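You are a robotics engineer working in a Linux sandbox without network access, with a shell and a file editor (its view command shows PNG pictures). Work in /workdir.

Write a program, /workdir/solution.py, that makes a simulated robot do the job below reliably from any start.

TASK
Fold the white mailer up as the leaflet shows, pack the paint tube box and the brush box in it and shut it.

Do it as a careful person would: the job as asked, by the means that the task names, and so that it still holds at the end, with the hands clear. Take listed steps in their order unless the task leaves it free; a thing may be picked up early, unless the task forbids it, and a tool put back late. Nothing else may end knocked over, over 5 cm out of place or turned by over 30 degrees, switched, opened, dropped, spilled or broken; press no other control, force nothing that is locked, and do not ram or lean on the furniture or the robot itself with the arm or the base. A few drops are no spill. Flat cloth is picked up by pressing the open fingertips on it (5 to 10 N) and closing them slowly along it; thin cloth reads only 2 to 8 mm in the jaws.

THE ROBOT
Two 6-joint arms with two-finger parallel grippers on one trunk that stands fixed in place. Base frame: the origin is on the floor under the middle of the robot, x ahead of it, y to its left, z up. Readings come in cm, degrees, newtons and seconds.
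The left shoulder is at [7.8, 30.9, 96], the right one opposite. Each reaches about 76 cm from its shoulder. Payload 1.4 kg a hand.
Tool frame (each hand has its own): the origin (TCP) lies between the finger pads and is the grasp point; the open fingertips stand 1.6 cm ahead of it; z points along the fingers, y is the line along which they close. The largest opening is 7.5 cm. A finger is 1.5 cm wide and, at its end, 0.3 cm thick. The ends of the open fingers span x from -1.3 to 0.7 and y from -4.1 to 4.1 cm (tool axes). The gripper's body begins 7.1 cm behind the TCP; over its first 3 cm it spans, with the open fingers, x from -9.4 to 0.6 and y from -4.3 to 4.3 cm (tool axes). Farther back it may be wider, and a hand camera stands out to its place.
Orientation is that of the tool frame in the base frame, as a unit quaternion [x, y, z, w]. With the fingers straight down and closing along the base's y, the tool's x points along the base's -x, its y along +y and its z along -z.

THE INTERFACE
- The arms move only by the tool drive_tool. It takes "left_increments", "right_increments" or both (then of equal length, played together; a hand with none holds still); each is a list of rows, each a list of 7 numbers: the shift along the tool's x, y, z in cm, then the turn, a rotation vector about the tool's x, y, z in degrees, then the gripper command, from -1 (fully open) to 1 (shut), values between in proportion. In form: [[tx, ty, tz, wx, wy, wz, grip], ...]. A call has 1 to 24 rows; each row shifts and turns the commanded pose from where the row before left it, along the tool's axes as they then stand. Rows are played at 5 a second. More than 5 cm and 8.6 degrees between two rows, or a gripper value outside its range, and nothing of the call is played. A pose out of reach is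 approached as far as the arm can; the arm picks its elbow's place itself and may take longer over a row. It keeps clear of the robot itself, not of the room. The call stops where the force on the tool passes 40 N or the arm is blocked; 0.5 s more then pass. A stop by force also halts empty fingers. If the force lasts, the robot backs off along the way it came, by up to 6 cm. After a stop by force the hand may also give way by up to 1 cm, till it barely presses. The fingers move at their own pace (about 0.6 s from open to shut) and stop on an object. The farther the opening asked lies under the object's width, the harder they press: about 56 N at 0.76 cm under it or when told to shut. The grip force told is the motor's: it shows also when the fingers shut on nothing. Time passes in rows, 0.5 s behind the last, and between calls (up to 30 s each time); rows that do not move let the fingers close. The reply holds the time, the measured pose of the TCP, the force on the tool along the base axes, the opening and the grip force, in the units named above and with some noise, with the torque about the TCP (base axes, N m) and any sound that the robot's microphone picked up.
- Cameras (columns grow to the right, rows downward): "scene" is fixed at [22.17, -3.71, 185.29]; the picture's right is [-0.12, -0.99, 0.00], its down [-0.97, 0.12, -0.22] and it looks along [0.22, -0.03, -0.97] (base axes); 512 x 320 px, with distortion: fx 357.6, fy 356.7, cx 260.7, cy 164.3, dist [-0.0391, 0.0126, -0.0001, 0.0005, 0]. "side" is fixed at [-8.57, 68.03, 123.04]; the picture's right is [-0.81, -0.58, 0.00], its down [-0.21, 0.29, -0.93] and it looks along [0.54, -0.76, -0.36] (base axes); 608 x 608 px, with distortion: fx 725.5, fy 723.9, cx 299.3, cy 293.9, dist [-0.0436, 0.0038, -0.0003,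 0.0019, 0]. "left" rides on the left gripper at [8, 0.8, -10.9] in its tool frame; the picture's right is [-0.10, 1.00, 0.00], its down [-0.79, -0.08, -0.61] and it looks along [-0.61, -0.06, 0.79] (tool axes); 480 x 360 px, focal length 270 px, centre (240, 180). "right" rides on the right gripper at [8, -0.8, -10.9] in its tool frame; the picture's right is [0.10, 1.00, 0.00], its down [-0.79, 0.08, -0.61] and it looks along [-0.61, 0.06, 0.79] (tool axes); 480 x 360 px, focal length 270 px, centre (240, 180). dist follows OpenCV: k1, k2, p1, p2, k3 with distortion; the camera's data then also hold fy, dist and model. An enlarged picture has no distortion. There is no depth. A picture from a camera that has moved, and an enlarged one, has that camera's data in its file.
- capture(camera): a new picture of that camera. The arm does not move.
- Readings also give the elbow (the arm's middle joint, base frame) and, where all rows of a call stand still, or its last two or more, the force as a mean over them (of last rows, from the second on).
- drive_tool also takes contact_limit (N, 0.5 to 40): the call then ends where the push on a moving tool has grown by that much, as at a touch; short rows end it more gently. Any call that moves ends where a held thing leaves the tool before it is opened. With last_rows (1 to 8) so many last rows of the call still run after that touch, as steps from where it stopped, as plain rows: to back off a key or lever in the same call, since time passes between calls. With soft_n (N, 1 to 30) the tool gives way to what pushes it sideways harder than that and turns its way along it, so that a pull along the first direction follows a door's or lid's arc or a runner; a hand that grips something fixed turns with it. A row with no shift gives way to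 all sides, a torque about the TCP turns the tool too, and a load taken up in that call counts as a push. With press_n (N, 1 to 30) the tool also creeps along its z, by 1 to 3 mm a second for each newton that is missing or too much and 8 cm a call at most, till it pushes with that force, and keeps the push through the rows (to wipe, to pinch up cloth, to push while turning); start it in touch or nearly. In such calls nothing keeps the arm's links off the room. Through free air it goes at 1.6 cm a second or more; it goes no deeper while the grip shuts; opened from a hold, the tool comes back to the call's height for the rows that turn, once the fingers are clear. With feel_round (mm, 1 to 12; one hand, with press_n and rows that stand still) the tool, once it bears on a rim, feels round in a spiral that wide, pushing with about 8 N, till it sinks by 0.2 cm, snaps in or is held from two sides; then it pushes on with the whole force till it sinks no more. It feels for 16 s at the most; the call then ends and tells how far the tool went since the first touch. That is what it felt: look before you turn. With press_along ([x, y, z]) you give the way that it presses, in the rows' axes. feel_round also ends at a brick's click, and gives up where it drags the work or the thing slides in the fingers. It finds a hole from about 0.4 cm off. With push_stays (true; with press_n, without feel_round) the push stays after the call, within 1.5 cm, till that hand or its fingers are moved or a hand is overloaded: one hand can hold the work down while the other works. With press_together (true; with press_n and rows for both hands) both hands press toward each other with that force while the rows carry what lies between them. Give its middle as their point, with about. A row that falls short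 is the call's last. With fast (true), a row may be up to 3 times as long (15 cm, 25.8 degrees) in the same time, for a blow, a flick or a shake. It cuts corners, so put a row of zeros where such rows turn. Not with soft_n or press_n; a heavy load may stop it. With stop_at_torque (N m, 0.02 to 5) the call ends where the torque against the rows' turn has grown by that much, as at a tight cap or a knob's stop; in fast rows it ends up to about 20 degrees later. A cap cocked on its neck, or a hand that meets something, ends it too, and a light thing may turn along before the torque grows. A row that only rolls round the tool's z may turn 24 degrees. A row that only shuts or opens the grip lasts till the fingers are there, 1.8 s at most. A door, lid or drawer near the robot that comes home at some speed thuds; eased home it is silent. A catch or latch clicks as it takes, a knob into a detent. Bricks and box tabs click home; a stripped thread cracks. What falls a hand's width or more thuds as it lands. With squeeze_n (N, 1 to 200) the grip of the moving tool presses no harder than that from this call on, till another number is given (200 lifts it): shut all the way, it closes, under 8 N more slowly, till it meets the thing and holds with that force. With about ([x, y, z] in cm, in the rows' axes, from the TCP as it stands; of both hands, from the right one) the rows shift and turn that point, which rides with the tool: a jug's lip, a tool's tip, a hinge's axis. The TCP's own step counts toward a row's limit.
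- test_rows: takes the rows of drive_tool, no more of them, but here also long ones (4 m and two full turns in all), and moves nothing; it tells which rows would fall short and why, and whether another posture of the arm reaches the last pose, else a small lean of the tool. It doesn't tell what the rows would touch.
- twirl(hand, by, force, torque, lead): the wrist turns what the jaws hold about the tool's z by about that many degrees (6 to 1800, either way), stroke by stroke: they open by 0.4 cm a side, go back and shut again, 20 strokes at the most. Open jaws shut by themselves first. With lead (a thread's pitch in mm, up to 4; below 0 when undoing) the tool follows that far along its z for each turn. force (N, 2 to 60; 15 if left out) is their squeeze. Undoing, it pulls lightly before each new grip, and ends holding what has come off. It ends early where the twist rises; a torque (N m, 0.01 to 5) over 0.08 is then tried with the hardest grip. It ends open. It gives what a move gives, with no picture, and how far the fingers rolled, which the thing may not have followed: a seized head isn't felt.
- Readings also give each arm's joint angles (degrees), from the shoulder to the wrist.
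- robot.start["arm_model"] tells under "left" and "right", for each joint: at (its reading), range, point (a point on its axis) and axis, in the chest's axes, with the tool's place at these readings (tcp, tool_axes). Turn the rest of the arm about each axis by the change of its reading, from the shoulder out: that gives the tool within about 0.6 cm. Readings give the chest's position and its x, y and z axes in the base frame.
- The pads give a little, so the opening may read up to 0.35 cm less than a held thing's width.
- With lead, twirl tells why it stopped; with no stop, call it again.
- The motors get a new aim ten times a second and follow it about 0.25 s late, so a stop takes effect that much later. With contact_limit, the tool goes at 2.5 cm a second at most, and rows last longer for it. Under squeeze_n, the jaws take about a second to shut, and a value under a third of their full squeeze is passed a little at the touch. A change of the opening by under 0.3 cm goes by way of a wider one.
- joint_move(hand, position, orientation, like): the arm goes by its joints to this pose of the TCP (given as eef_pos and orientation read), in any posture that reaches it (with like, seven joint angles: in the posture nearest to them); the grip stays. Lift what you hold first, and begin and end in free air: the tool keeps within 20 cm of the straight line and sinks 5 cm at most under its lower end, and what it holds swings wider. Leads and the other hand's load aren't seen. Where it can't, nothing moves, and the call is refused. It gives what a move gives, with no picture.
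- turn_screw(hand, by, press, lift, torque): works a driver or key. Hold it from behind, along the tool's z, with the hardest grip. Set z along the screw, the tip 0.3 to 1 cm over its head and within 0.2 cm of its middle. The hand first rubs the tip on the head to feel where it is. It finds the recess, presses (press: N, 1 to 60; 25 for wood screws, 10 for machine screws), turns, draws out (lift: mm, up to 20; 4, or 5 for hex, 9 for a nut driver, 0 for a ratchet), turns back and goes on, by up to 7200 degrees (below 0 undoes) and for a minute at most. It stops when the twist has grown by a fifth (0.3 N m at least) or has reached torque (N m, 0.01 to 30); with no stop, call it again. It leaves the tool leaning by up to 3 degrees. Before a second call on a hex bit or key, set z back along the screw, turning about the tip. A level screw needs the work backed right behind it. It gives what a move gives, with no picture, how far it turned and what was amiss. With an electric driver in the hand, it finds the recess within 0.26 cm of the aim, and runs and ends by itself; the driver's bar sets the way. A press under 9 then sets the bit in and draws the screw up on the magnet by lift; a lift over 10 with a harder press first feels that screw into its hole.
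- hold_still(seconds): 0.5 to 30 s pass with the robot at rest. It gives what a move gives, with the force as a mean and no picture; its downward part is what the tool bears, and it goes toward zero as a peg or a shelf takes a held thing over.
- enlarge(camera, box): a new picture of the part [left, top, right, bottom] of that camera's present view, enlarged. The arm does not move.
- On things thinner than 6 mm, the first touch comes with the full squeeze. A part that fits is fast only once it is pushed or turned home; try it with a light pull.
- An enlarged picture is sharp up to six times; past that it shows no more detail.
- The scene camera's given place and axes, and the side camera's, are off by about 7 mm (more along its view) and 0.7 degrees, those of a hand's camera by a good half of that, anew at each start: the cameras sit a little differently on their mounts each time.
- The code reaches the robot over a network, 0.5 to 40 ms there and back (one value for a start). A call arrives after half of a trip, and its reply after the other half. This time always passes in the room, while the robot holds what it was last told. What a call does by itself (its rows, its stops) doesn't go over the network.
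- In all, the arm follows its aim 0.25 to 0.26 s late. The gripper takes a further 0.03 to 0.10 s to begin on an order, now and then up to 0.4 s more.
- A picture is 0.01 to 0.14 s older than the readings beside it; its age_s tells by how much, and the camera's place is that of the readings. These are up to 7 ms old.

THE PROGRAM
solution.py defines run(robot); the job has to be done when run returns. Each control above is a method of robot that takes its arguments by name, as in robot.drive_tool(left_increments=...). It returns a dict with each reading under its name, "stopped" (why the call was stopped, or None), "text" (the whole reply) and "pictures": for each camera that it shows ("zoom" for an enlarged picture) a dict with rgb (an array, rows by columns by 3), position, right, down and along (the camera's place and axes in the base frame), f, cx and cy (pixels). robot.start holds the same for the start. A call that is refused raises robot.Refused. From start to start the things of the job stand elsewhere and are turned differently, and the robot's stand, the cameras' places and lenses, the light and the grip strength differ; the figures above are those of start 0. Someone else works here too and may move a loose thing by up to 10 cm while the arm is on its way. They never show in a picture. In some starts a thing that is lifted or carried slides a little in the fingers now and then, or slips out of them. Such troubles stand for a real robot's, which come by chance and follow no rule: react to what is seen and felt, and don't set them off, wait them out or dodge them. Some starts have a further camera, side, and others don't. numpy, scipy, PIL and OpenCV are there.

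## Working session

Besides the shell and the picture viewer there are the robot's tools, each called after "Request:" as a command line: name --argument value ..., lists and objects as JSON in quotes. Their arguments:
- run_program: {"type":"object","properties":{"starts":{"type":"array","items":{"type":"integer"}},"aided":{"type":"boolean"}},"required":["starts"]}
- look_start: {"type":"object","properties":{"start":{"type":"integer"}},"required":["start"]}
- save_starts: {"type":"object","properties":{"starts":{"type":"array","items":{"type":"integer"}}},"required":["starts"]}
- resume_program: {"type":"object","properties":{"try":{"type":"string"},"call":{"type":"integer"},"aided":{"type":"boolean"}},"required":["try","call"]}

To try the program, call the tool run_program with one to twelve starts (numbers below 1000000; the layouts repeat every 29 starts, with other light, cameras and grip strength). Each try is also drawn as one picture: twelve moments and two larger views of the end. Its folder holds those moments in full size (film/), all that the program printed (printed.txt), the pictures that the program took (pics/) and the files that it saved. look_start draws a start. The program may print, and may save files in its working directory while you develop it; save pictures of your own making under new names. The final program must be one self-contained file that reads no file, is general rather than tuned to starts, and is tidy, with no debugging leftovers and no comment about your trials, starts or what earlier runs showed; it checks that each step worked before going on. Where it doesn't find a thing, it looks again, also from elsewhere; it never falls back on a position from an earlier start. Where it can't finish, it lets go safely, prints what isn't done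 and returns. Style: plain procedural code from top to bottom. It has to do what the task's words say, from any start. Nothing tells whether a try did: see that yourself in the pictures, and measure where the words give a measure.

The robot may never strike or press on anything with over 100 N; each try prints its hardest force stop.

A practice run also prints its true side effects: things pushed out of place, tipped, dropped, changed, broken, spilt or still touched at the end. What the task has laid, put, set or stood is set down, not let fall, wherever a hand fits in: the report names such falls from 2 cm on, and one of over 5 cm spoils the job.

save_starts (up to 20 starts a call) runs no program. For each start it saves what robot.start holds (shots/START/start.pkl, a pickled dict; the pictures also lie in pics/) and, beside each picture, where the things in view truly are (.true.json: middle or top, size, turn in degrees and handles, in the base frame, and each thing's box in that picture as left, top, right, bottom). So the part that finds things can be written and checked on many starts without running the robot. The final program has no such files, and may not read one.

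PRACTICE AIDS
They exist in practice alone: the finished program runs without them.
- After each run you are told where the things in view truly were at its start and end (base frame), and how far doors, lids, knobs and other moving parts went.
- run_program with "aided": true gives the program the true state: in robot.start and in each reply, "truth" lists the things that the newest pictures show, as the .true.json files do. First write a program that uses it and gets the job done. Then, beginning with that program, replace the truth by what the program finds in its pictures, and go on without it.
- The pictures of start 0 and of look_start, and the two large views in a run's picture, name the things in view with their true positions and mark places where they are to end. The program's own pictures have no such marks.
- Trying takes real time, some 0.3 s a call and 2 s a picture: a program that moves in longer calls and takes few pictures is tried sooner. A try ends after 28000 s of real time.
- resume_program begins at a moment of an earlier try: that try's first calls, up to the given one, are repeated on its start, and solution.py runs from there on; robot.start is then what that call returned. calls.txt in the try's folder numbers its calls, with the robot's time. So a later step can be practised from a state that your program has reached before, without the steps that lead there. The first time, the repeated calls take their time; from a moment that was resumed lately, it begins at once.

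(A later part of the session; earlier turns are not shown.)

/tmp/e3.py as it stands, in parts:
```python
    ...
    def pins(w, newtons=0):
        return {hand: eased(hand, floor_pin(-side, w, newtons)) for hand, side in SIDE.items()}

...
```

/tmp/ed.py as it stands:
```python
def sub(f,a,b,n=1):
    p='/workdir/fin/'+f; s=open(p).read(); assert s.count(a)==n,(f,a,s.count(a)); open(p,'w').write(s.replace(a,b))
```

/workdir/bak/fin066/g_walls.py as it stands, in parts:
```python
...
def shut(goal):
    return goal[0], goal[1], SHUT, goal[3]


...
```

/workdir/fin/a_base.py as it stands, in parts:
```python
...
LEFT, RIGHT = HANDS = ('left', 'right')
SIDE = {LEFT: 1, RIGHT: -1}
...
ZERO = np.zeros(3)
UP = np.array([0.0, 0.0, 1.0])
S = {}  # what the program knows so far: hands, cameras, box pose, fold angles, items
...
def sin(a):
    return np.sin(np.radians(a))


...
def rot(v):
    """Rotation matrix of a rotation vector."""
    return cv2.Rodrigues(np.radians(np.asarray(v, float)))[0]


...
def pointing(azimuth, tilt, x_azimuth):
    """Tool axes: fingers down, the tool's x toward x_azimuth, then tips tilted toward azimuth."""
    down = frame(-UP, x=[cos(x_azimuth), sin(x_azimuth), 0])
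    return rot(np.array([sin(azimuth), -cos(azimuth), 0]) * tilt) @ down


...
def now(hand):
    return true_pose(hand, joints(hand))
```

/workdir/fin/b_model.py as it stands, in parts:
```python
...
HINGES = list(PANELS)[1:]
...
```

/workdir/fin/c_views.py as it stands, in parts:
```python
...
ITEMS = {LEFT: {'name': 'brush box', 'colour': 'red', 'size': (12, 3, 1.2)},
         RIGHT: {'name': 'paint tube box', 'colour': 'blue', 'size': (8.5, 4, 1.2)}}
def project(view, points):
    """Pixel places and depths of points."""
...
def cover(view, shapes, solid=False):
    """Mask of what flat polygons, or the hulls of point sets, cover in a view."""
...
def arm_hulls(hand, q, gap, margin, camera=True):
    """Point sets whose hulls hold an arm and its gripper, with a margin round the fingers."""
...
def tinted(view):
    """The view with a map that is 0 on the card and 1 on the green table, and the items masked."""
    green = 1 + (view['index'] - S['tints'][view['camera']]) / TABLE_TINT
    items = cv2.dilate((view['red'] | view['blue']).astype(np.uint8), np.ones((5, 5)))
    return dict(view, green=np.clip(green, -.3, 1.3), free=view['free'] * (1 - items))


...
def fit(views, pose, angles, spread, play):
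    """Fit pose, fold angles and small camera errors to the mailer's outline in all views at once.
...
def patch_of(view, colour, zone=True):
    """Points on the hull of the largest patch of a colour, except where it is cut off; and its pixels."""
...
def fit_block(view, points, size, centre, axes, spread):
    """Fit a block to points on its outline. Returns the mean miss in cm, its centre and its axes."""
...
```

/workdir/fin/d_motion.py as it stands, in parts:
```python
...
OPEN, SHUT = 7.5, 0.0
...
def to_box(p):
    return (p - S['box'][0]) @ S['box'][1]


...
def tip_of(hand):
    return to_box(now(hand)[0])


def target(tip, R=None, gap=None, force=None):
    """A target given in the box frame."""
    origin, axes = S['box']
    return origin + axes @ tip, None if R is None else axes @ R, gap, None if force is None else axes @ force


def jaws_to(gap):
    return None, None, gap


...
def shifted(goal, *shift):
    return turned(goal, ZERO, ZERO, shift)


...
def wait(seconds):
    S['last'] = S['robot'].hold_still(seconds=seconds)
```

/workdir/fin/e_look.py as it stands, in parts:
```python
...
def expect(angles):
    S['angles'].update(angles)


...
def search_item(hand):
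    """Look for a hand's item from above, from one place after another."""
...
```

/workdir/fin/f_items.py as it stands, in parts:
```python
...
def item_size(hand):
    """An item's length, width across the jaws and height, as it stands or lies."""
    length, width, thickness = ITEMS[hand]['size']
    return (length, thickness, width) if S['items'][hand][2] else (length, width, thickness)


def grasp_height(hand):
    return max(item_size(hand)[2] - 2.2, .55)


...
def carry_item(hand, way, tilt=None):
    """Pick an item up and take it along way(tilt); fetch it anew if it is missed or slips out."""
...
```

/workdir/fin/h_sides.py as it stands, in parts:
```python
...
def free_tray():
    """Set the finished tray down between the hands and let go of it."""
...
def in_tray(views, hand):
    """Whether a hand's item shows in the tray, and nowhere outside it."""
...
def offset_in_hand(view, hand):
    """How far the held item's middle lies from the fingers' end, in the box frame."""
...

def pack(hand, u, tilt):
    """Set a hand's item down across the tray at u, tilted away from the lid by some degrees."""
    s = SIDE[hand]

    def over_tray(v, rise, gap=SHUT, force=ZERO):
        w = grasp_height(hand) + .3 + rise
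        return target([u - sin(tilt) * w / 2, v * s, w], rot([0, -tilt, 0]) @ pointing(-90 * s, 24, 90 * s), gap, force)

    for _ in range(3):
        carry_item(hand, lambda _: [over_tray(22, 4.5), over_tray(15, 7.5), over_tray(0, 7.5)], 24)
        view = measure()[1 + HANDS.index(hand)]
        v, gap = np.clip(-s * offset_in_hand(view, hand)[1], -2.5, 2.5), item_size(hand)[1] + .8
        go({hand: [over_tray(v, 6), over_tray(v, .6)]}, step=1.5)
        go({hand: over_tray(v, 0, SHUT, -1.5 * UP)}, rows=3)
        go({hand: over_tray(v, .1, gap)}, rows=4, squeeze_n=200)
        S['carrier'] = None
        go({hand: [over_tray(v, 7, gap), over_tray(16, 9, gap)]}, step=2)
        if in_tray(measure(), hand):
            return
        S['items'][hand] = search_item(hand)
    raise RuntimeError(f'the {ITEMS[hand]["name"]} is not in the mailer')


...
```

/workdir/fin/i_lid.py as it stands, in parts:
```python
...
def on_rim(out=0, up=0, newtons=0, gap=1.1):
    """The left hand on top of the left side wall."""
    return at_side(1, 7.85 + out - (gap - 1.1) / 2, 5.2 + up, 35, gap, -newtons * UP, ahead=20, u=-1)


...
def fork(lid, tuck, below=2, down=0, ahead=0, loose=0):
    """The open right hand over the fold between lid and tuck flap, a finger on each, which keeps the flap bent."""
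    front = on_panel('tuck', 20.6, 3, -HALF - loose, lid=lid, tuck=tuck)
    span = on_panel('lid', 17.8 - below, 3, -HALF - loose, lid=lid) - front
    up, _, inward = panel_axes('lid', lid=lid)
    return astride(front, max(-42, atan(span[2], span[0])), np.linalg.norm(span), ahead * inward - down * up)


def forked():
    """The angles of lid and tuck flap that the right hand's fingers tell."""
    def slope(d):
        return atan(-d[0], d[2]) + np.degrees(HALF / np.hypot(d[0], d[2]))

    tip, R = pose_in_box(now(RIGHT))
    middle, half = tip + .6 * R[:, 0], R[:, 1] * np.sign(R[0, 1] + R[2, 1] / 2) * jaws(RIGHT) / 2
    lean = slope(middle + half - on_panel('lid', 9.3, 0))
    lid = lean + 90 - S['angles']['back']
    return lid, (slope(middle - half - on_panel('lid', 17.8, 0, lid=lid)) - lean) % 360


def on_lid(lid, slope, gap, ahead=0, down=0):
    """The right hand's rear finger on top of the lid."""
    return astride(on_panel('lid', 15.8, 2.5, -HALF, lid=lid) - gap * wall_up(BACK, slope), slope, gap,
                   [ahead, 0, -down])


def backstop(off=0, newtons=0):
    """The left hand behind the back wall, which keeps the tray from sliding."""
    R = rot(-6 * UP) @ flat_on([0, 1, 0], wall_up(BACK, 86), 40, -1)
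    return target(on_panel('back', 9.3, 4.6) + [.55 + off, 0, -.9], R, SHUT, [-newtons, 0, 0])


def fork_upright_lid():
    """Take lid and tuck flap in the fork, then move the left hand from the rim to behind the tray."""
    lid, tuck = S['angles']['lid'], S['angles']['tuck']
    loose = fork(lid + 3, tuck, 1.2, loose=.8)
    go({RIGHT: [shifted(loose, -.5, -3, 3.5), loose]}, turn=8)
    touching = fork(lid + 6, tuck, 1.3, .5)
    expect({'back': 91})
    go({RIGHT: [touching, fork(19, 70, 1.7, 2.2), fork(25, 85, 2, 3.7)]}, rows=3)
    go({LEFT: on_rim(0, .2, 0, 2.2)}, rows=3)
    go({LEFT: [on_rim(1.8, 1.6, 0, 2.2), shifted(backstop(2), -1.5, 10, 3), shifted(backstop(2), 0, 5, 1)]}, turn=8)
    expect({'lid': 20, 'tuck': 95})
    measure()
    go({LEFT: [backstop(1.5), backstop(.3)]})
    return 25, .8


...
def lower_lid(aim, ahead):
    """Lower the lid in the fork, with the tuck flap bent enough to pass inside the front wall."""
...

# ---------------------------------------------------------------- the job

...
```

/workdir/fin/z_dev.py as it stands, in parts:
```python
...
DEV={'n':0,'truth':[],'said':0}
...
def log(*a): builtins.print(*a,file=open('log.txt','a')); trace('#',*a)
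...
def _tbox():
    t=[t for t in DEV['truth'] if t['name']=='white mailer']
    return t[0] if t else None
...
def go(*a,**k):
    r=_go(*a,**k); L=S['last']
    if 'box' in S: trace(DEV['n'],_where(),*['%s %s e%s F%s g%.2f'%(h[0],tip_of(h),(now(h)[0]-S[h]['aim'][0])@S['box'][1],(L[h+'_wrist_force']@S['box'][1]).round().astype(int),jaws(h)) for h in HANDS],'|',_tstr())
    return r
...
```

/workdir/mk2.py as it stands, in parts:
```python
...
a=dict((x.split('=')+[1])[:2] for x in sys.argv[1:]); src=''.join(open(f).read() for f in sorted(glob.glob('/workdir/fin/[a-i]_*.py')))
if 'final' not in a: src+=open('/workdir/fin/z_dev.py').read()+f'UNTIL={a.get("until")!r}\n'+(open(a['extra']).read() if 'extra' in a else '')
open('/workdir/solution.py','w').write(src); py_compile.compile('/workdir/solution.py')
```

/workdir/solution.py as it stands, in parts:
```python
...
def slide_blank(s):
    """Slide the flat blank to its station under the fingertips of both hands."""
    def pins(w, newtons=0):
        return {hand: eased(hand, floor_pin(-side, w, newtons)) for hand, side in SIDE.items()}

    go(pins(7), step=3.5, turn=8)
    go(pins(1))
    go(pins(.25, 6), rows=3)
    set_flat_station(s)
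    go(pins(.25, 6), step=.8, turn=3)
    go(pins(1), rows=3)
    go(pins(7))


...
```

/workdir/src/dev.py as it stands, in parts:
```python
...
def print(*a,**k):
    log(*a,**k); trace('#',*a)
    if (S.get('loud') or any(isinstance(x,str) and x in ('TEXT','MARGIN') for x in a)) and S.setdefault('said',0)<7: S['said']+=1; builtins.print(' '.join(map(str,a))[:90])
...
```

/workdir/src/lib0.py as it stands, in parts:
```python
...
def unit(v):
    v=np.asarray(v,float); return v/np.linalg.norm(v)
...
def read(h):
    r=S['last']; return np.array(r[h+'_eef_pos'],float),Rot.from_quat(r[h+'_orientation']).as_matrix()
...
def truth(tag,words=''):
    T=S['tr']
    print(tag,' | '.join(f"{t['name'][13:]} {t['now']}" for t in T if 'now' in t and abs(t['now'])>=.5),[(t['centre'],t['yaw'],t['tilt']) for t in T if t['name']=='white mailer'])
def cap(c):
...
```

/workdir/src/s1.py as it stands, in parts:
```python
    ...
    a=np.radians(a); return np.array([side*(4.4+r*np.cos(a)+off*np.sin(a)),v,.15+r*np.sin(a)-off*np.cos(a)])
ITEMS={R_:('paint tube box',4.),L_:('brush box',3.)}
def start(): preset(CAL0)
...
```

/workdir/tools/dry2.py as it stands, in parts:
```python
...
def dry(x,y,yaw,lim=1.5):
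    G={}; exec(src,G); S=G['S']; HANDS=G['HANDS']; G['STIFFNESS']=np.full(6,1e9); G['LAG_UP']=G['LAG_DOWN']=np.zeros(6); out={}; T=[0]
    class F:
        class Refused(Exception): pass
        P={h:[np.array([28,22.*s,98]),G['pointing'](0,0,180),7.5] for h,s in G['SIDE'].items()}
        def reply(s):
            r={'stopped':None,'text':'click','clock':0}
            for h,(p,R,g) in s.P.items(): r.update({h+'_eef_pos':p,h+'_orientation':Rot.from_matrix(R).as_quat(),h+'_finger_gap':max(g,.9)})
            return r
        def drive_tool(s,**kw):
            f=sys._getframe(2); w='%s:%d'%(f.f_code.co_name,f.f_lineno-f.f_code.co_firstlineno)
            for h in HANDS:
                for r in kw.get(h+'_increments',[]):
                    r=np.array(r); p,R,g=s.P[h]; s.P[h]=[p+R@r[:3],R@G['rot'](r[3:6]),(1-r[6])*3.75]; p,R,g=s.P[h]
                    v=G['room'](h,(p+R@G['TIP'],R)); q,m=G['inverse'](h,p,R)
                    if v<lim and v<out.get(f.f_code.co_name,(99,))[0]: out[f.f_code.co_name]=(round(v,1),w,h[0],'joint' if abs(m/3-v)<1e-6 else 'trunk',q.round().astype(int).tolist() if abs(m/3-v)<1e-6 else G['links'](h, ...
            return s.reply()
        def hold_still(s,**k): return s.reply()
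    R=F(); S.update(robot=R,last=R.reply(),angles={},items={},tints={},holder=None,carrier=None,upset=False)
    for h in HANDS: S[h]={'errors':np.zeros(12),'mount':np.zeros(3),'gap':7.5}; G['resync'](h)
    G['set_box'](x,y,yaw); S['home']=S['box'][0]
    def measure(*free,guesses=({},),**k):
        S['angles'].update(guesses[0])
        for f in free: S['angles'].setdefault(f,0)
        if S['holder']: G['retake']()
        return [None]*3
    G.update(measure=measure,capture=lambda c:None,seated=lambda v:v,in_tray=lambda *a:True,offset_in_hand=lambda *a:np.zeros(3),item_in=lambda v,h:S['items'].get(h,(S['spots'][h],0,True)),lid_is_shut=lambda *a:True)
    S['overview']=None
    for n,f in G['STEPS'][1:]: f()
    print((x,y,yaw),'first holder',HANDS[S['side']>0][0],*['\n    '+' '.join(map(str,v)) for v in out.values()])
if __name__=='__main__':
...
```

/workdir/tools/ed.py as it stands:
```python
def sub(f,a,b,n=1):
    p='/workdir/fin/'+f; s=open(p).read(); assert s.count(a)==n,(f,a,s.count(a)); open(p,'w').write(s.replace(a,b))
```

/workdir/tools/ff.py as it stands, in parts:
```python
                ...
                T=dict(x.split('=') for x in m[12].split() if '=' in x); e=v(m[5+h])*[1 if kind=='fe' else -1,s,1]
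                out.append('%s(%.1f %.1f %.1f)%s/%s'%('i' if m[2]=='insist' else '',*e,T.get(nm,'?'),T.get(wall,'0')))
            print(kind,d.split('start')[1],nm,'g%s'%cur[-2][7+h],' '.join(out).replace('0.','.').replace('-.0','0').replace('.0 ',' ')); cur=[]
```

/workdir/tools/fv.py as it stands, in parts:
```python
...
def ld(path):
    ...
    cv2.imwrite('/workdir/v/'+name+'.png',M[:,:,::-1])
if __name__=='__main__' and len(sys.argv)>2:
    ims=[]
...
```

```bash
cd /workdir; export OMP_NUM_THREADS=1; grep -h "slide_blank:9 l" runs/068_start{32,41,45}/trace.txt | sed -E 's/ [lr] \[[^]]*\]//g' | cut -c1-150
cat > /tmp/b.py <<'E'
exec(open('/workdir/tools/fv.py').read().split("if __name__")[0])
for f in sorted(glob.glob('/workdir/runs/06[68]_start*/d*pack17.pkl')):
    D=ld(f); T={t['name']:t for t in D['truth']}; m=T['white mailer']; R=rot([0,0,m['yaw']+90]); tr=(np.array(T['brush box']['centre'])-m['centre'])@R
    if T['paint tube box']['centre'][1]>-15: continue
    v=D['views'][0]; size=item_size(LEFT)
    pose=fit([v],S['box'],S['angles'],[.4,.4,0,0,0,.7]+[2]*len(HINGES),[np.zeros(6)])[0]
    pts,patch=patch_of(dict(v,free=1-cover(v,[h for hand,arm in v['arms'].items() for h in arm_hulls(hand,*arm,.6)],solid=True).astype(np.float32)),'red')
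    out=[]
    for L in (12,):
        miss,c,Q=fit_block(v,pts,(L,*size[1:]),pose[0]+pose[1]@[1.4,0,.3+size[2]/2],pose[1]@rot(90*UP),np.array([2,2,.05,.1,.1,6]))
        e=(pts-project(v,c)[0])@unit(project(v,c+Q[:,0])[0]-project(v,c)[0])*project(v,c)[1]/v['f']
        out+=['%.2f'%miss,'err %.2f'%(((c-pose[0])@pose[1])[1]-tr[1]),'joint %.2f'%(to_box(c)[1]-tr[1]),'%.1f %.1f'%(e.min(),e.max())]
    print(f.split('start')[1][:2],'%.1f'%tr[1],*out)
E
python3 /tmp/b.py
```

```text
37 slide_blank:9 e[1.8 1.2 0.5] F[2 3 7] g3.94 e[0.7 0.4 0.2] F[2 3 5] g3.98 |  @42.3 2.3 y-7 t0
41 slide_blank:9 e[1.5 1.  0.4] F[3 4 7] g3.97 e[-0.1  0.3  0. ] F[0 2 3] g4.01 |  @34.2 6.4 y-16 t0
38 slide_blank:9 e[1.6 1.2 0.4] F[2 3 7] g3.97 e[0.1 0.1 0.1] F[1 2 2] g4.00 |  @40.0 1.6 y-11 t0
0/ 0.2 0.04 err 0.07 joint 0.06 -6.1 6.3
15 0.5 0.05 err 0.17 joint 0.18 -6.2 6.2
18 0.8 0.04 err 0.07 joint 0.14 -6.1 6.2
6/ 0.6 0.05 err -0.06 joint -0.02 -6.3 6.2
8/ 0.6 0.05 err 0.12 joint 0.01 -6.3 6.2
14 0.5 0.06 err 0.12 joint 0.07 -6.3 6.2
30 0.7 0.08 err 0.02 joint 0.13 -6.2 6.1
32 1.0 0.05 err -0.07 joint -0.12 -6.2 6.1
33 0.5 0.05 err 0.08 joint 0.11 -6.2 6.3
34 0.7 0.04 err 0.00 joint -0.04 -6.1 6.2
36 0.4 0.06 err 0.04 joint -0.01 -6.2 6.3
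40 0.7 0.05 err 0.02 joint 0.11 -6.2 6.2
41 0.3 0.04 err 0.04 joint 0.31 -6.3 6.1
42 0.6 0.06 err 0.05 joint 0.09 -6.2 6.3
45 0.8 0.04 err 0.01 joint 0.02 -6.2 6.3
48 0.3 0.02 err 0.03 joint 0.06 -6.1 6.3
60 1.2 0.05 err 0.01 joint 0.02 -6.2 6.1
```

```bash
cd /workdir; export OMP_NUM_THREADS=1; cp -r fin bak/fin068; cat > /tmp/e5.py <<'E'
exec(open('/workdir/tools/ed.py').read())
def between(f,a,b,new):
    p='/workdir/fin/'+f; s=open(p).read(); i=s.index(a); j=s.index(b,i) if b else len(s); open(p,'w').write(s[:i]+new+s[j:])
sub('g_walls.py','pins(.25, 6)','pins(.3, 5)',2)
between('h_sides.py','def pack(hand',None,'''def place_in_tray(view, hand):
    """Where a hand's item is in the tray, from a view that shows both; notes whether it still stands."""
    origin, axes = fit([view], S['box'], S['angles'], [.4, .4, 0, 0, 0, .7] + [2] * len(HINGES), [np.zeros(6)])[0]
    points = patch_of(dict(view, free=view['clear']), ITEMS[hand]['colour'])[0]
    if len(points) < 12:
        return None
    length, width, thickness = ITEMS[hand]['size']
    fits = [(*fit_block(view, points, size, origin + (.3 + size[2] / 2) * UP, axes @ rot(90 * UP),
                        np.array([2, 3, .05, .1, .1, 6])), standing)
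            for standing, size in ((True, (length, thickness, width)), (False, (length, width, thickness)))]
    _, centre, _, standing = min(fits, key=lambda each: each[0])
    S['items'][hand] = centre[:2], -90 * SIDE[hand], standing
    return (centre - origin) @ axes


def over_tray(hand, u, v, rise, gap=SHUT, force=ZERO):
    """A hand with its item across the tray; near the lid it is tilted away from it."""
    s, w, tilt = SIDE[hand], grasp_height(hand) + .3 + rise, np.clip(5.7 * u, 0, 18)
    return target([u - sin(tilt) * w / 2, v, w], rot([0, -tilt, 0]) @ pointing(-90 * s, 24, 90 * s), gap, force)


def set_in_tray(hand, u, v):
    """Set the held item down in the tray, draw the hand back and return views of the result."""
    gap = item_size(hand)[1] + (.8 if S['items'][hand][2] else .5)
    go({hand: over_tray(hand, u, v, .6)}, step=1.5)
    go({hand: over_tray(hand, u, v, 0, SHUT, -1.5 * UP)}, rows=3)
    rise = max(.1, now(hand)[0][2] - S[hand]['aim'][0][2])
    go({hand: over_tray(hand, u, v, rise, gap)}, rows=4, squeeze_n=200)
    S['carrier'] = None
    go({hand: [over_tray(hand, u, v, 7, gap), over_tray(hand, u, 16 * SIDE[hand], 9, gap)]}, step=2)
    return measure()


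def pack(hand, u, play):
    """Set a hand's item down across the tray at u, within some play of the middle, so that the wings pass it."""
    s = SIDE[hand]
    for _ in range(3):
        carry_item(hand, lambda _: [over_tray(hand, u, v * s, rise) for v, rise in ((22, 4.5), (15, 7.5), (0, 7.5))], 24)
        v = np.clip(-offset_in_hand(measure()[1 + HANDS.index(hand)], hand)[1] - .65 * s, -2.5, 2.5)
        go({hand: over_tray(hand, u, v, 6)}, step=1.5)
        views = set_in_tray(hand, u, v)
        for attempt in range(4):
            if not in_tray(views, hand):
                break
            seen = place_in_tray(views[0], hand)
            if seen is None or abs(seen[1]) < play + .05 * attempt or attempt == 3:
                return
            gap = np.clip(2 * (4 - abs(seen[0])), item_size(hand)[1] + .5, item_size(hand)[1] + 1.8)
            go({hand: [over_tray(hand, seen[0], seen[1], rise, gap) for rise in (7, 0)]}, step=2, rows=3)
            go({hand: jaws_to(SHUT)}, rows=5, squeeze_n=25)
            shift = tip_of(hand)[1] - seen[1]
            go({hand: [over_tray(hand, seen[0], seen[1], 1), over_tray(hand, u, shift, 1.5)]}, rows=2)
            views = set_in_tray(hand, u, shift)
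        S['items'][hand] = search_item(hand)
    raise RuntimeError(f'the {ITEMS[hand]["name"]} is not in the mailer')


def pack_items():
    free_tray()
    pack(LEFT, 2.2, .35)
    pack(RIGHT, -1.2, 1.9)


''')
sub('c_views.py',"    return dict(view, green=np.clip(green, -.3, 1.3), free=view['free'] * (1 - items))","    return dict(view, green=np.clip(green, -.3, 1.3), clear=view['free'], free=view['free'] * (1 - items))")
between('i_lid.py','def fork_upright_lid','# ---------------------------------------------------------------- the job','''def lower_lid(aim, ahead, down, end):
    """Lower the lid in the fork to an angle, with the tuck flap bent enough to pass inside the front wall."""
    for k in range(9):
        lid, tuck = forked()
        if aim >= end and tuck > 100:
            break
        ahead = np.clip(ahead + .1 * np.clip(aim - lid - 2, -12, 10), -2, 4)
        down = np.clip(down + .06 * np.clip(113 - tuck, -15, 12), 3, 8)
        aim = lid + (13 if tuck > 100 or k == 0 else 3)
        aim = end if aim > end - 6 else aim
        go({RIGHT: fork(aim, 104 if k or tuck > 103 else 98, 2, down, ahead)}, rows=3)
    return aim, ahead, down


def fork_upright_lid():
    """With the tray held by its rim, take lid and tuck flap in the fork and lower them part of the way.
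    Then move the left hand behind the tray."""
    lid, tuck = S['angles']['lid'], S['angles']['tuck']
    loose = fork(lid + 3, tuck, 1.2, loose=.8)
    go({RIGHT: [shifted(loose, -.5, -3, 3.5), loose]}, turn=8)
    touching = fork(lid + 6, tuck, 1.3, .5)
    expect({'back': 91})
    aim = max(25, lid + 6)
    go({RIGHT: [touching, fork(aim - 6, max(tuck, 70), 1.7, 2.2), fork(aim, 85, 2, 3.7)]}, rows=3)
    push = lower_lid(aim, .8, 4.4, 39)
    go({LEFT: on_rim(.2, .2, 0, 2)}, rows=3)
    go({LEFT: [on_rim(1.8, 1.6, 0, 2), shifted(backstop(2), -1.5, 10, 3), shifted(backstop(2), 0, 5, 1)]}, turn=8)
    expect(zip(('lid', 'tuck'), forked()))
    measure()
    go({LEFT: [backstop(1.5), backstop(.1)]}, rows=2)
    return push


def fork_sprung_lid():
    """Take a lid that has sprung open in the fork again."""
    lid, tuck = S['angles']['lid'], S['angles']['tuck']
    go({LEFT: on_rim(9, 7)}, turn=8)
    if lid < 30:
        go({LEFT: [on_rim(3, 3), on_rim(1.5, .4), on_rim(0, .4), on_rim(0, 0, 9)]}, rows=3)
        return fork_upright_lid()
    loose = fork(lid, tuck, loose=.8)
    go({LEFT: [shifted(backstop(2), -1.5, 10, 3), shifted(backstop(2), 0, 5, 1), backstop(1.5), backstop(.3)],
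        RIGHT: [shifted(loose, -.5, -3, 3.5), loose]}, turn=8)
    go({LEFT: backstop(.1), RIGHT: [fork(lid, tuck, 2, 1), fork(lid - 3, max(tuck, 72), 2, 2.5, -1),
                                    fork(lid - 3, max(tuck, 88), 2, 4, -1.5)]}, rows=3)
    return lid - 3, -.7, 4.4


def square_front():
    """With the lid held down, press the front wall against the tuck flap for a while."""
    expect({'lid': 91, 'tuck': 89})
    measure()
    go({LEFT: backstop(.1), RIGHT: [on_lid(91, 0, 6.2, 0, 7), on_lid(91, 18, 6.2, 0, 7)]}, rows=3)
    go({LEFT: [backstop(), backstop(0, 2), backstop(0, 4.5)],
        RIGHT: [on_lid(91, 20, 4.6, 1, 7), on_lid(91, 22, 3.5, 3, 7), on_lid(91, 24, 2.8, 5, 7)]}, rows=3, hold=2)
    wait(12)
    go({LEFT: [backstop(.1), backstop(1.5)], RIGHT: [on_lid(91, 14, 5.6, 0, 4), on_lid(91, 0, 5.6, 0, 2)]}, rows=3)


def shut_lid():
    """Tuck the lid in and press it home, then see with the hands clear that it stays shut."""
    for attempt in range(4):
        if S['angles']['lid'] < 76:
            lower_lid(*(fork_sprung_lid() if attempt else fork_upright_lid()), 73)
            go({RIGHT: [on_lid(73, 25, 3.3, 2, 4.5), on_lid(76, 4, 3.8, 1, 5), on_lid(80, 0, 5.6, 0, 5)]}, rows=3)
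        else:
            go({LEFT: [on_rim(9, 7), shifted(backstop(2), -1.5, 10, 3), backstop(1.5), backstop(.1)],
                RIGHT: on_lid(60, 0, 5.6)}, turn=8)
        go({RIGHT: on_lid(91, 0, 5.6, 0, 8)}, rows=4, hold=2)
        too_high = now(RIGHT)[0][2] - S[RIGHT]['aim'][0][2]
        if too_high < .9:
            square_front()
        top = on_lid(91, 0, 5.6)
        go({LEFT: [backstop(1.5), shifted(backstop(1.5), 0, 6, 2.5), shifted(backstop(), -4, 10, 7)],
            RIGHT: [shifted(top, 0, 0, 1.5), shifted(top, 0, -1, 6), shifted(top, 0, -8, 9)]}, rows=3)
        go({hand: target([0, 17 * s, 12.5], pointing(-90 * s, 40, 90 * s), OPEN, ZERO) for hand, s in SIDE.items()},
           turn=8)
        wait(20)
        measure('lid', 'tuck', 'front', guesses=[{'lid': lid, 'tuck': tuck} for lid, tuck in
                                                 ((91, 89), (75, 89), (55, 89), (55, 45), (38, 72), (18, 65))])
        if S['angles']['lid'] > 82 and too_high < .45:
            return
    raise RuntimeError('the lid does not stay shut')


''')
sub('z_dev.py','def forked():','''_pit=place_in_tray
def place_in_tray(view,hand):
    r=_pit(view,hand); m=_tbox(); log('placed',hand[0],r,S['items'][hand][2],[(np.array(t['centre'])-m['centre'])@rot([0,0,m['yaw']+90]) for t in DEV['truth'] if m and t['name']==ITEMS[hand]['name']]); return r
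def forked():''')
E
python3 /tmp/e5.py; cat >> tools/ed.py <<'E'
def between(f,a,b,new):
    p='/workdir/fin/'+f; s=open(p).read(); i=s.index(a); j=s.index(b,i) if b else len(s); open(p,'w').write(s[:i]+new+s[j:])
E
python3 - <<'E'
s=open('/workdir/tools/dry2.py').read()
s=s.replace("        S['angles'].update(guesses[0])\n","        S['angles'].update(guesses[0])\n        if len(guesses)==6: S['angles'].update(guesses[[4,5,0,0][T[0]]]); S['angles']['lid']-=12*(T[0]==2); T[0]+=1\n").replace("lid_is_shut=lambda *a:True","place_in_tray=lambda v,h:np.array([2.,1,1]),holds_item=lambda h:True").replace("for n,f in G['STEPS'][1:]: f()","for n,f in G['STEPS'][1:]: f()\n    G['let_go']()")
open('/workdir/tools/dry2.py','w').write(s)
E
python3 tools/dry2.py 30,8,-10 50,8,-21 2>&1 | tail -12
for s in 60 30; do awk '/FLAP MISSED/{exit} /fold_flap:19/{n=0; delete A} {A[n++]=$0} END{for(i=0;i<4;i++) print A[i]}' runs/068_start$s/trace.txt | sed -E 's/ r \[.*\|/ |/; s/ R[a-z]+=[0-9]+//g' | cut -c1-150; done
```

```text
(30.0, 8.0, -10.0) first holder l
(50.0, 8.0, -21.0) first holder r 
    1.4 take_lid:13 r joint [12, 74, 28, 56, 43, -17] 
    0.6 fork_upright_lid:5 r joint [29, 74, 23, 62, 28, -19]
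131 fold_flap:19 l [ 7.  10.5  3.2] e[ 0.5 -0.1  0.6] F[0 0 0] g0.00 | back=86 front=82 Lfe=101 @45.7 -10.9 y-11 t0
132 fold_flap:20 l [3.3 9.7 3.8] e[0.8 0.1 1.1] F[3 3 3] g0.00 | back=86 front=82 Lbe=8 Lfe=101 @45.7 -10.9 y-11 t0
133 insist:11 l [2.9 9.4 4. ] e[ 0.3 -0.1  1.3] F[2 2 3] g0.00 | back=88 front=82 Lbe=18 Lfe=101 @45.7 -10.9 y-11 t0
134 fold_flap:24 l [4.6 9.4 3.1] e[-0.   0.1  0.5] F[-3  0  0] g4.47 | back=85 front=82 Lbe=-3 Lfe=101 @45.7 -11.0 y-11 t0
171 fold_flap:19 l [ 6.8 10.9  2.5] e[0.1 0.3 0. ] F[1 0 0] g0.00 | front=86 Lin=11 Ltop=4 @41.9 -9.9 y-11 t2
172 fold_flap:20 l [ 3.8 10.1  3.2] e[1.1 0.6 0.4] F[4 3 0] g0.00 | Lfe=92 Lin=17 Lout=3 Ltop=9 @41.3 -9.9 y-8 t1
173 insist:11 l [ 3.3 10.   3. ] e[0.6 0.5 0.2] F[ 3  3 -1] g0.00 | Lbe=3 Lfe=92 Lin=18 Lout=4 Ltop=9 @41.2 -9.9 y-7 t1
174 insist:11 l [3.1 9.9 3. ] e[0.4 0.3 0.2] F[4 2 0] g0.00 | Lbe=4 Lfe=92 Lin=19 Lout=4 Ltop=10 @41.1 -10.0 y-7 t1
```

```bash
cd /workdir; export OMP_NUM_THREADS=1; ls fin; wc -l fin/*.py; cat mk2.py; python3 mk2.py; wc -l solution.py
```

```text
a_base.py
b_model.py
c_views.py
d_motion.py
e_look.py
f_items.py
g_walls.py
h_sides.py
i_lid.py
z_dev.py
  145 fin/a_base.py
   86 fin/b_model.py
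  343 fin/c_views.py
  199 fin/d_motion.py
  138 fin/e_look.py
   80 fin/f_items.py
  338 fin/g_walls.py
  283 fin/h_sides.py
  244 fin/i_lid.py
   80 fin/z_dev.py
 1936 total
# usage: mk2.py [final] [until=STEPNAME] [extra=FILE]
import sys,glob,py_compile
a=dict((x.split('=')+[1])[:2] for x in sys.argv[1:]); src=''.join(open(f).read() for f in sorted(glob.glob('/workdir/fin/[a-i]_*.py')))
if 'final' not in a: src+=open('/workdir/fin/z_dev.py').read()+f'UNTIL={a.get("until")!r}\n'+(open(a['extra']).read() if 'extra' in a else '')
open('/workdir/solution.py','w').write(src); py_compile.compile('/workdir/solution.py')
1937 solution.py
```

```bash
cd /workdir; cat fin/a_base.py fin/b_model.py
```

```text
"""Fold the white mailer, pack the paint tube box and the brush box in it and shut it.

Lengths are in cm, angles in degrees, forces in N. The box frame lies on the table under the
middle of the mailer's floor: u points to the lid, v to the left, w up.
"""
import re
from itertools import product

import cv2
import numpy as np
from scipy.optimize import least_squares
from scipy.spatial.transform import Rotation

LEFT, RIGHT = HANDS = ('left', 'right')
SIDE = {LEFT: 1, RIGHT: -1}
TABLE = 74.0
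ZERO = np.zeros(3)
UP = np.array([0.0, 0.0, 1.0])
S = {}  # what the program knows so far: hands, cameras, box pose, fold angles, items


# ---------------------------------------------------------------- vectors and frames

def unit(v):
    v = np.asarray(v, float)
    return v / np.linalg.norm(v)


def sin(a):
    return np.sin(np.radians(a))


def cos(a):
    return np.cos(np.radians(a))


def atan(y, x):
    return np.degrees(np.arctan2(y, x))


def rot(v):
    """Rotation matrix of a rotation vector."""
    return cv2.Rodrigues(np.radians(np.asarray(v, float)))[0]


def rvec(R):
    return Rotation.from_matrix(R).as_rotvec(degrees=True)


def frame(z, x=None, y=None):
    """Axes with the given z, and x or y as near as possible to the given one."""
    z = unit(z)
    x = unit(np.cross(np.cross(z, x) if y is None else y, z))
    return np.stack([x, np.cross(z, x), z], 1)


def pointing(azimuth, tilt, x_azimuth):
    """Tool axes: fingers down, the tool's x toward x_azimuth, then tips tilted toward azimuth."""
    down = frame(-UP, x=[cos(x_azimuth), sin(x_azimuth), 0])
    return rot(np.array([sin(azimuth), -cos(azimuth), 0]) * tilt) @ down


# ---------------------------------------------------------------- the arms

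TIP = np.array([0.0, 0.0, 1.45])  # the fingers' end in the tool frame
JOINT_RANGE = np.array([[-148, 173], [-88, 118], [2, 175], [-88, 88], [2, 178], [-118, 118]], float)
UPPER_ARM, FOREARM, WRIST, ELBOW_KINK = 26.4, 25.22, 7.4, 13.77


def shoulder(hand):
    return np.array([6, 30 * SIDE[hand], 96.0])


def links(hand, q):
    """Shoulder, elbow and the two wrist points, and the pose of the TCP, at joint angles q."""
    s = SIDE[hand]
    out = np.array([cos(q[0]), -s * sin(q[0]), 0])
    across = np.cross(UP, out)
    slopes = np.array([90, q[1], q[1] + q[2] - ELBOW_KINK, q[1] + q[2] + q[3]])
    ways = np.outer(sin(slopes), out) + np.outer(cos(slopes), UP)
    points = shoulder(hand) + np.cumsum(ways * [[2], [UPPER_ARM], [FOREARM], [WRIST]], 0)
    z = cos(s * (q[4] - 90)) * ways[3] + sin(s * (q[4] - 90)) * across
    x = rot(-s * q[5] * z) @ np.cross(across, ways[3])
    return points, points[3] + 4.45 * x + 16.62 * z, np.stack([x, np.cross(z, x), z], 1)


def forward(hand, q):
    return links(hand, q)[1:]


def inverse(hand, p, R):
    """Joint angles for a pose of the TCP, and how far they lie inside the arm's reach."""
    s, z = SIDE[hand], R[:, 2]
    wrist = p - 4.45 * R[:, 0] - 16.62 * z - shoulder(hand)
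    out = unit([wrist[0], wrist[1], 0])
    across = np.cross(UP, out)
    slope = atan(z @ out, z[2]) % 360
    way = sin(slope) * out + cos(slope) * UP
    far, high = (wrist - WRIST * way) @ out - 2, (wrist - WRIST * way)[2]
    span = np.hypot(far, high)
    bend = (span ** 2 - UPPER_ARM ** 2 - FOREARM ** 2) / (2 * UPPER_ARM * FOREARM)
    bend = np.degrees(np.arccos(np.clip(bend, -1, 1)))
    lift = atan(far, high) - atan(FOREARM * sin(bend), UPPER_ARM + FOREARM * cos(bend))
    x = np.cross(across, way)
    q = np.array([-s * atan(out[1], out[0]), lift, bend + ELBOW_KINK, slope - lift - bend - ELBOW_KINK,
                  90 + s * np.degrees(np.arcsin(z @ across)), -s * atan(R[:, 0] @ np.cross(z, x), R[:, 0] @ x)])
    return q, min(joint_margin(q), (UPPER_ARM + FOREARM - span) * 10)


def joint_margin(q):
    return min((q - JOINT_RANGE[:, 0]).min(), (JOINT_RANGE[:, 1] - q).min())


def reading(hand):
    """The pose of the TCP as the motors tell it."""
    last = S['last']
    return np.array(last[hand + '_eef_pos'], float), Rotation.from_quat(last[hand + '_orientation']).as_matrix()


def joints(hand):
    return inverse(hand, *reading(hand))[0]


def jaws(hand):
    return S['last'][hand + '_finger_gap']


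def true_pose(hand, q, errors=None):
    """Where the fingers' end truly is, given the arm's errors (joints, base shift, tool turn)."""
    errors = S[hand]['errors'] if errors is None else errors
    p, R = forward(hand, q + errors[:6])
    R = R @ rot(errors[9:])
    return p + errors[6:9] + R @ TIP, R


def joints_for(hand, tip, R):
    errors = S[hand]['errors']
    q, margin = inverse(hand, tip - R @ TIP - errors[6:9], R @ rot(-errors[9:]))
    return q - errors[:6], min(margin, joint_margin(q - errors[:6]))


def now(hand):
    return true_pose(hand, joints(hand))


# ---------------------------------------------------------------- the mailer as hinged panels

HALF = 0.15  # half the card's thickness


def mirrored(outline):
    return [(u, -v) for u, v in outline[::-1]]


def make_panels():
    """name: (parent, point on the hinge, hinge axis, outline on the flat blank, anticlockwise)."""
    panels = {}
    for name, parent, u, way, half in (
            ('floor', None, 0, 0, [(4.4, 8.3), (-4.4, 8.3)]),
            ('front', 'floor', -4.4, 1, [(-4.4, 8), (-9.27, 8), (-9.27, 1.08), (-8.5, .8), (-8.2, .2)]),
            ('back', 'floor', 4.4, -1, [(9.3, 8), (4.4, 8)]),
            ('lid', 'back', 9.3, -1, [(17.8, 7.27), (9.3, 7.27)]),
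            ('tuck', 'lid', 17.8, -1, [(22.05, 4.6), (21.9, 5.4), (21.4, 6.1), (20.7, 6.6), (19.9, 6.73),
                                       (17.8, 6.73)])):
        panels[name] = (parent, np.array([u, 0, 0.0]), np.array([0, way, 0.0]), np.array(half + mirrored(half)))
    ear = [(9.02, 8), (8.95, 9.45), (7.5, 11.95), (5.15, 11.95), (4.75, 11.55), (4.75, 8)]
    for hand, s in SIDE.items():
        for name, parent, outline in (
                ('front ear', 'front', [(-u, v) for u, v in ear[::-1]]),
                ('back ear', 'back', ear),
                ('outer', 'floor', [(4.4, 8.3), (4.53, 9), (4.53, 13.25), (-4.53, 13.25), (-4.53, 9), (-4.4, 8.3)]),
                ('top', hand + ' outer', [(4.12, 13.25), (4.1, 13.9), (-4.1, 13.9), (-4.12, 13.25)]),
                ('inner', hand + ' top', [(4.1, 13.9), (3.8, 18.55), (1.1, 18.55), (.85, 18.85), (-.85, 18.85),
                                          (-1.1, 18.55), (-3.8, 18.55), (-4.1, 13.9)]),
                ('wing', 'lid', [(17.05, 7.27), (15.7, 11.2), (13.1, 11.2), (12.1, 10.6), (11.2, 9.95),
                                 (10.5, 9.25), (9.95, 8.5), (9.62, 7.75), (9.55, 7.27)])):
            panels[f'{hand} {name}'] = (parent, np.array([0, s * outline[0][1], 0]), np.array([s, 0, 0.0]),
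                                        np.array(outline if s > 0 else mirrored(outline)))
    return panels


PANELS = make_panels()
HINGES = list(PANELS)[1:]


def place(angles):
    """Each panel's (R, t), taking points of the flat blank to the box frame."""
    poses = {'floor': (np.eye(3), HALF * UP)}
    for name in HINGES:
        parent, point, axis, _ = PANELS[name]
        R, t = poses[parent]
        turn = rot(axis * angles.get(name, 0))
        poses[name] = (R @ turn, t + R @ (point - turn @ point))
    return poses


def rim_samples(outline, half, step=0.4):
    """Points along both faces' rims of a slab, with the outward and the face's direction at each."""
    rows = []
    for a, b in zip(outline, np.roll(outline, -1, 0)):
        count = max(1, int(np.linalg.norm(b - a) / step))
        du, dv = unit(b - a)
        rows += [[(*(a + (b - a) * (k + .5) / count), face * half), (dv, -du, 0), (0, 0, face)]
                 for k in range(count) for face in (1, -1)]
    return np.array(rows, float)


def slab_faces(outline, half):
    top, bottom = (np.c_[outline, np.full(len(outline), w)] for w in (half, -half))
    return [top, bottom, *np.stack([top, np.roll(top, 1, 0), np.roll(bottom, 1, 0), bottom], 1)]


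def hangs_on(name, hinge):
    return name is not None and (name == hinge or hangs_on(PANELS[name][0], hinge))


RIMS = {name: rim_samples(panel[3], HALF) for name, panel in PANELS.items()}
FACES = {name: slab_faces(panel[3], HALF) for name, panel in PANELS.items()}
MOVED_BY = np.array([[hangs_on(name, hinge) for hinge in HINGES] for name in PANELS for _ in RIMS[name]])


def mailer(pose, angles):
    """The mailer in the base frame: rim samples, faces, and each hinge's point and axis."""
    origin, axes = pose
    poses = {name: (axes @ R, origin + axes @ t) for name, (R, t) in place(angles).items()}
    rims = np.vstack([RIMS[name] @ R.T + [t, ZERO, ZERO] for name, (R, t) in poses.items()])
    faces = [face @ R.T + t for name, (R, t) in poses.items() for face in FACES[name]]
    hinges = np.array([(R @ PANELS[name][1] + t, R @ PANELS[name][2]) for name, (R, t) in poses.items()])
    return rims, faces, hinges[1:]
```

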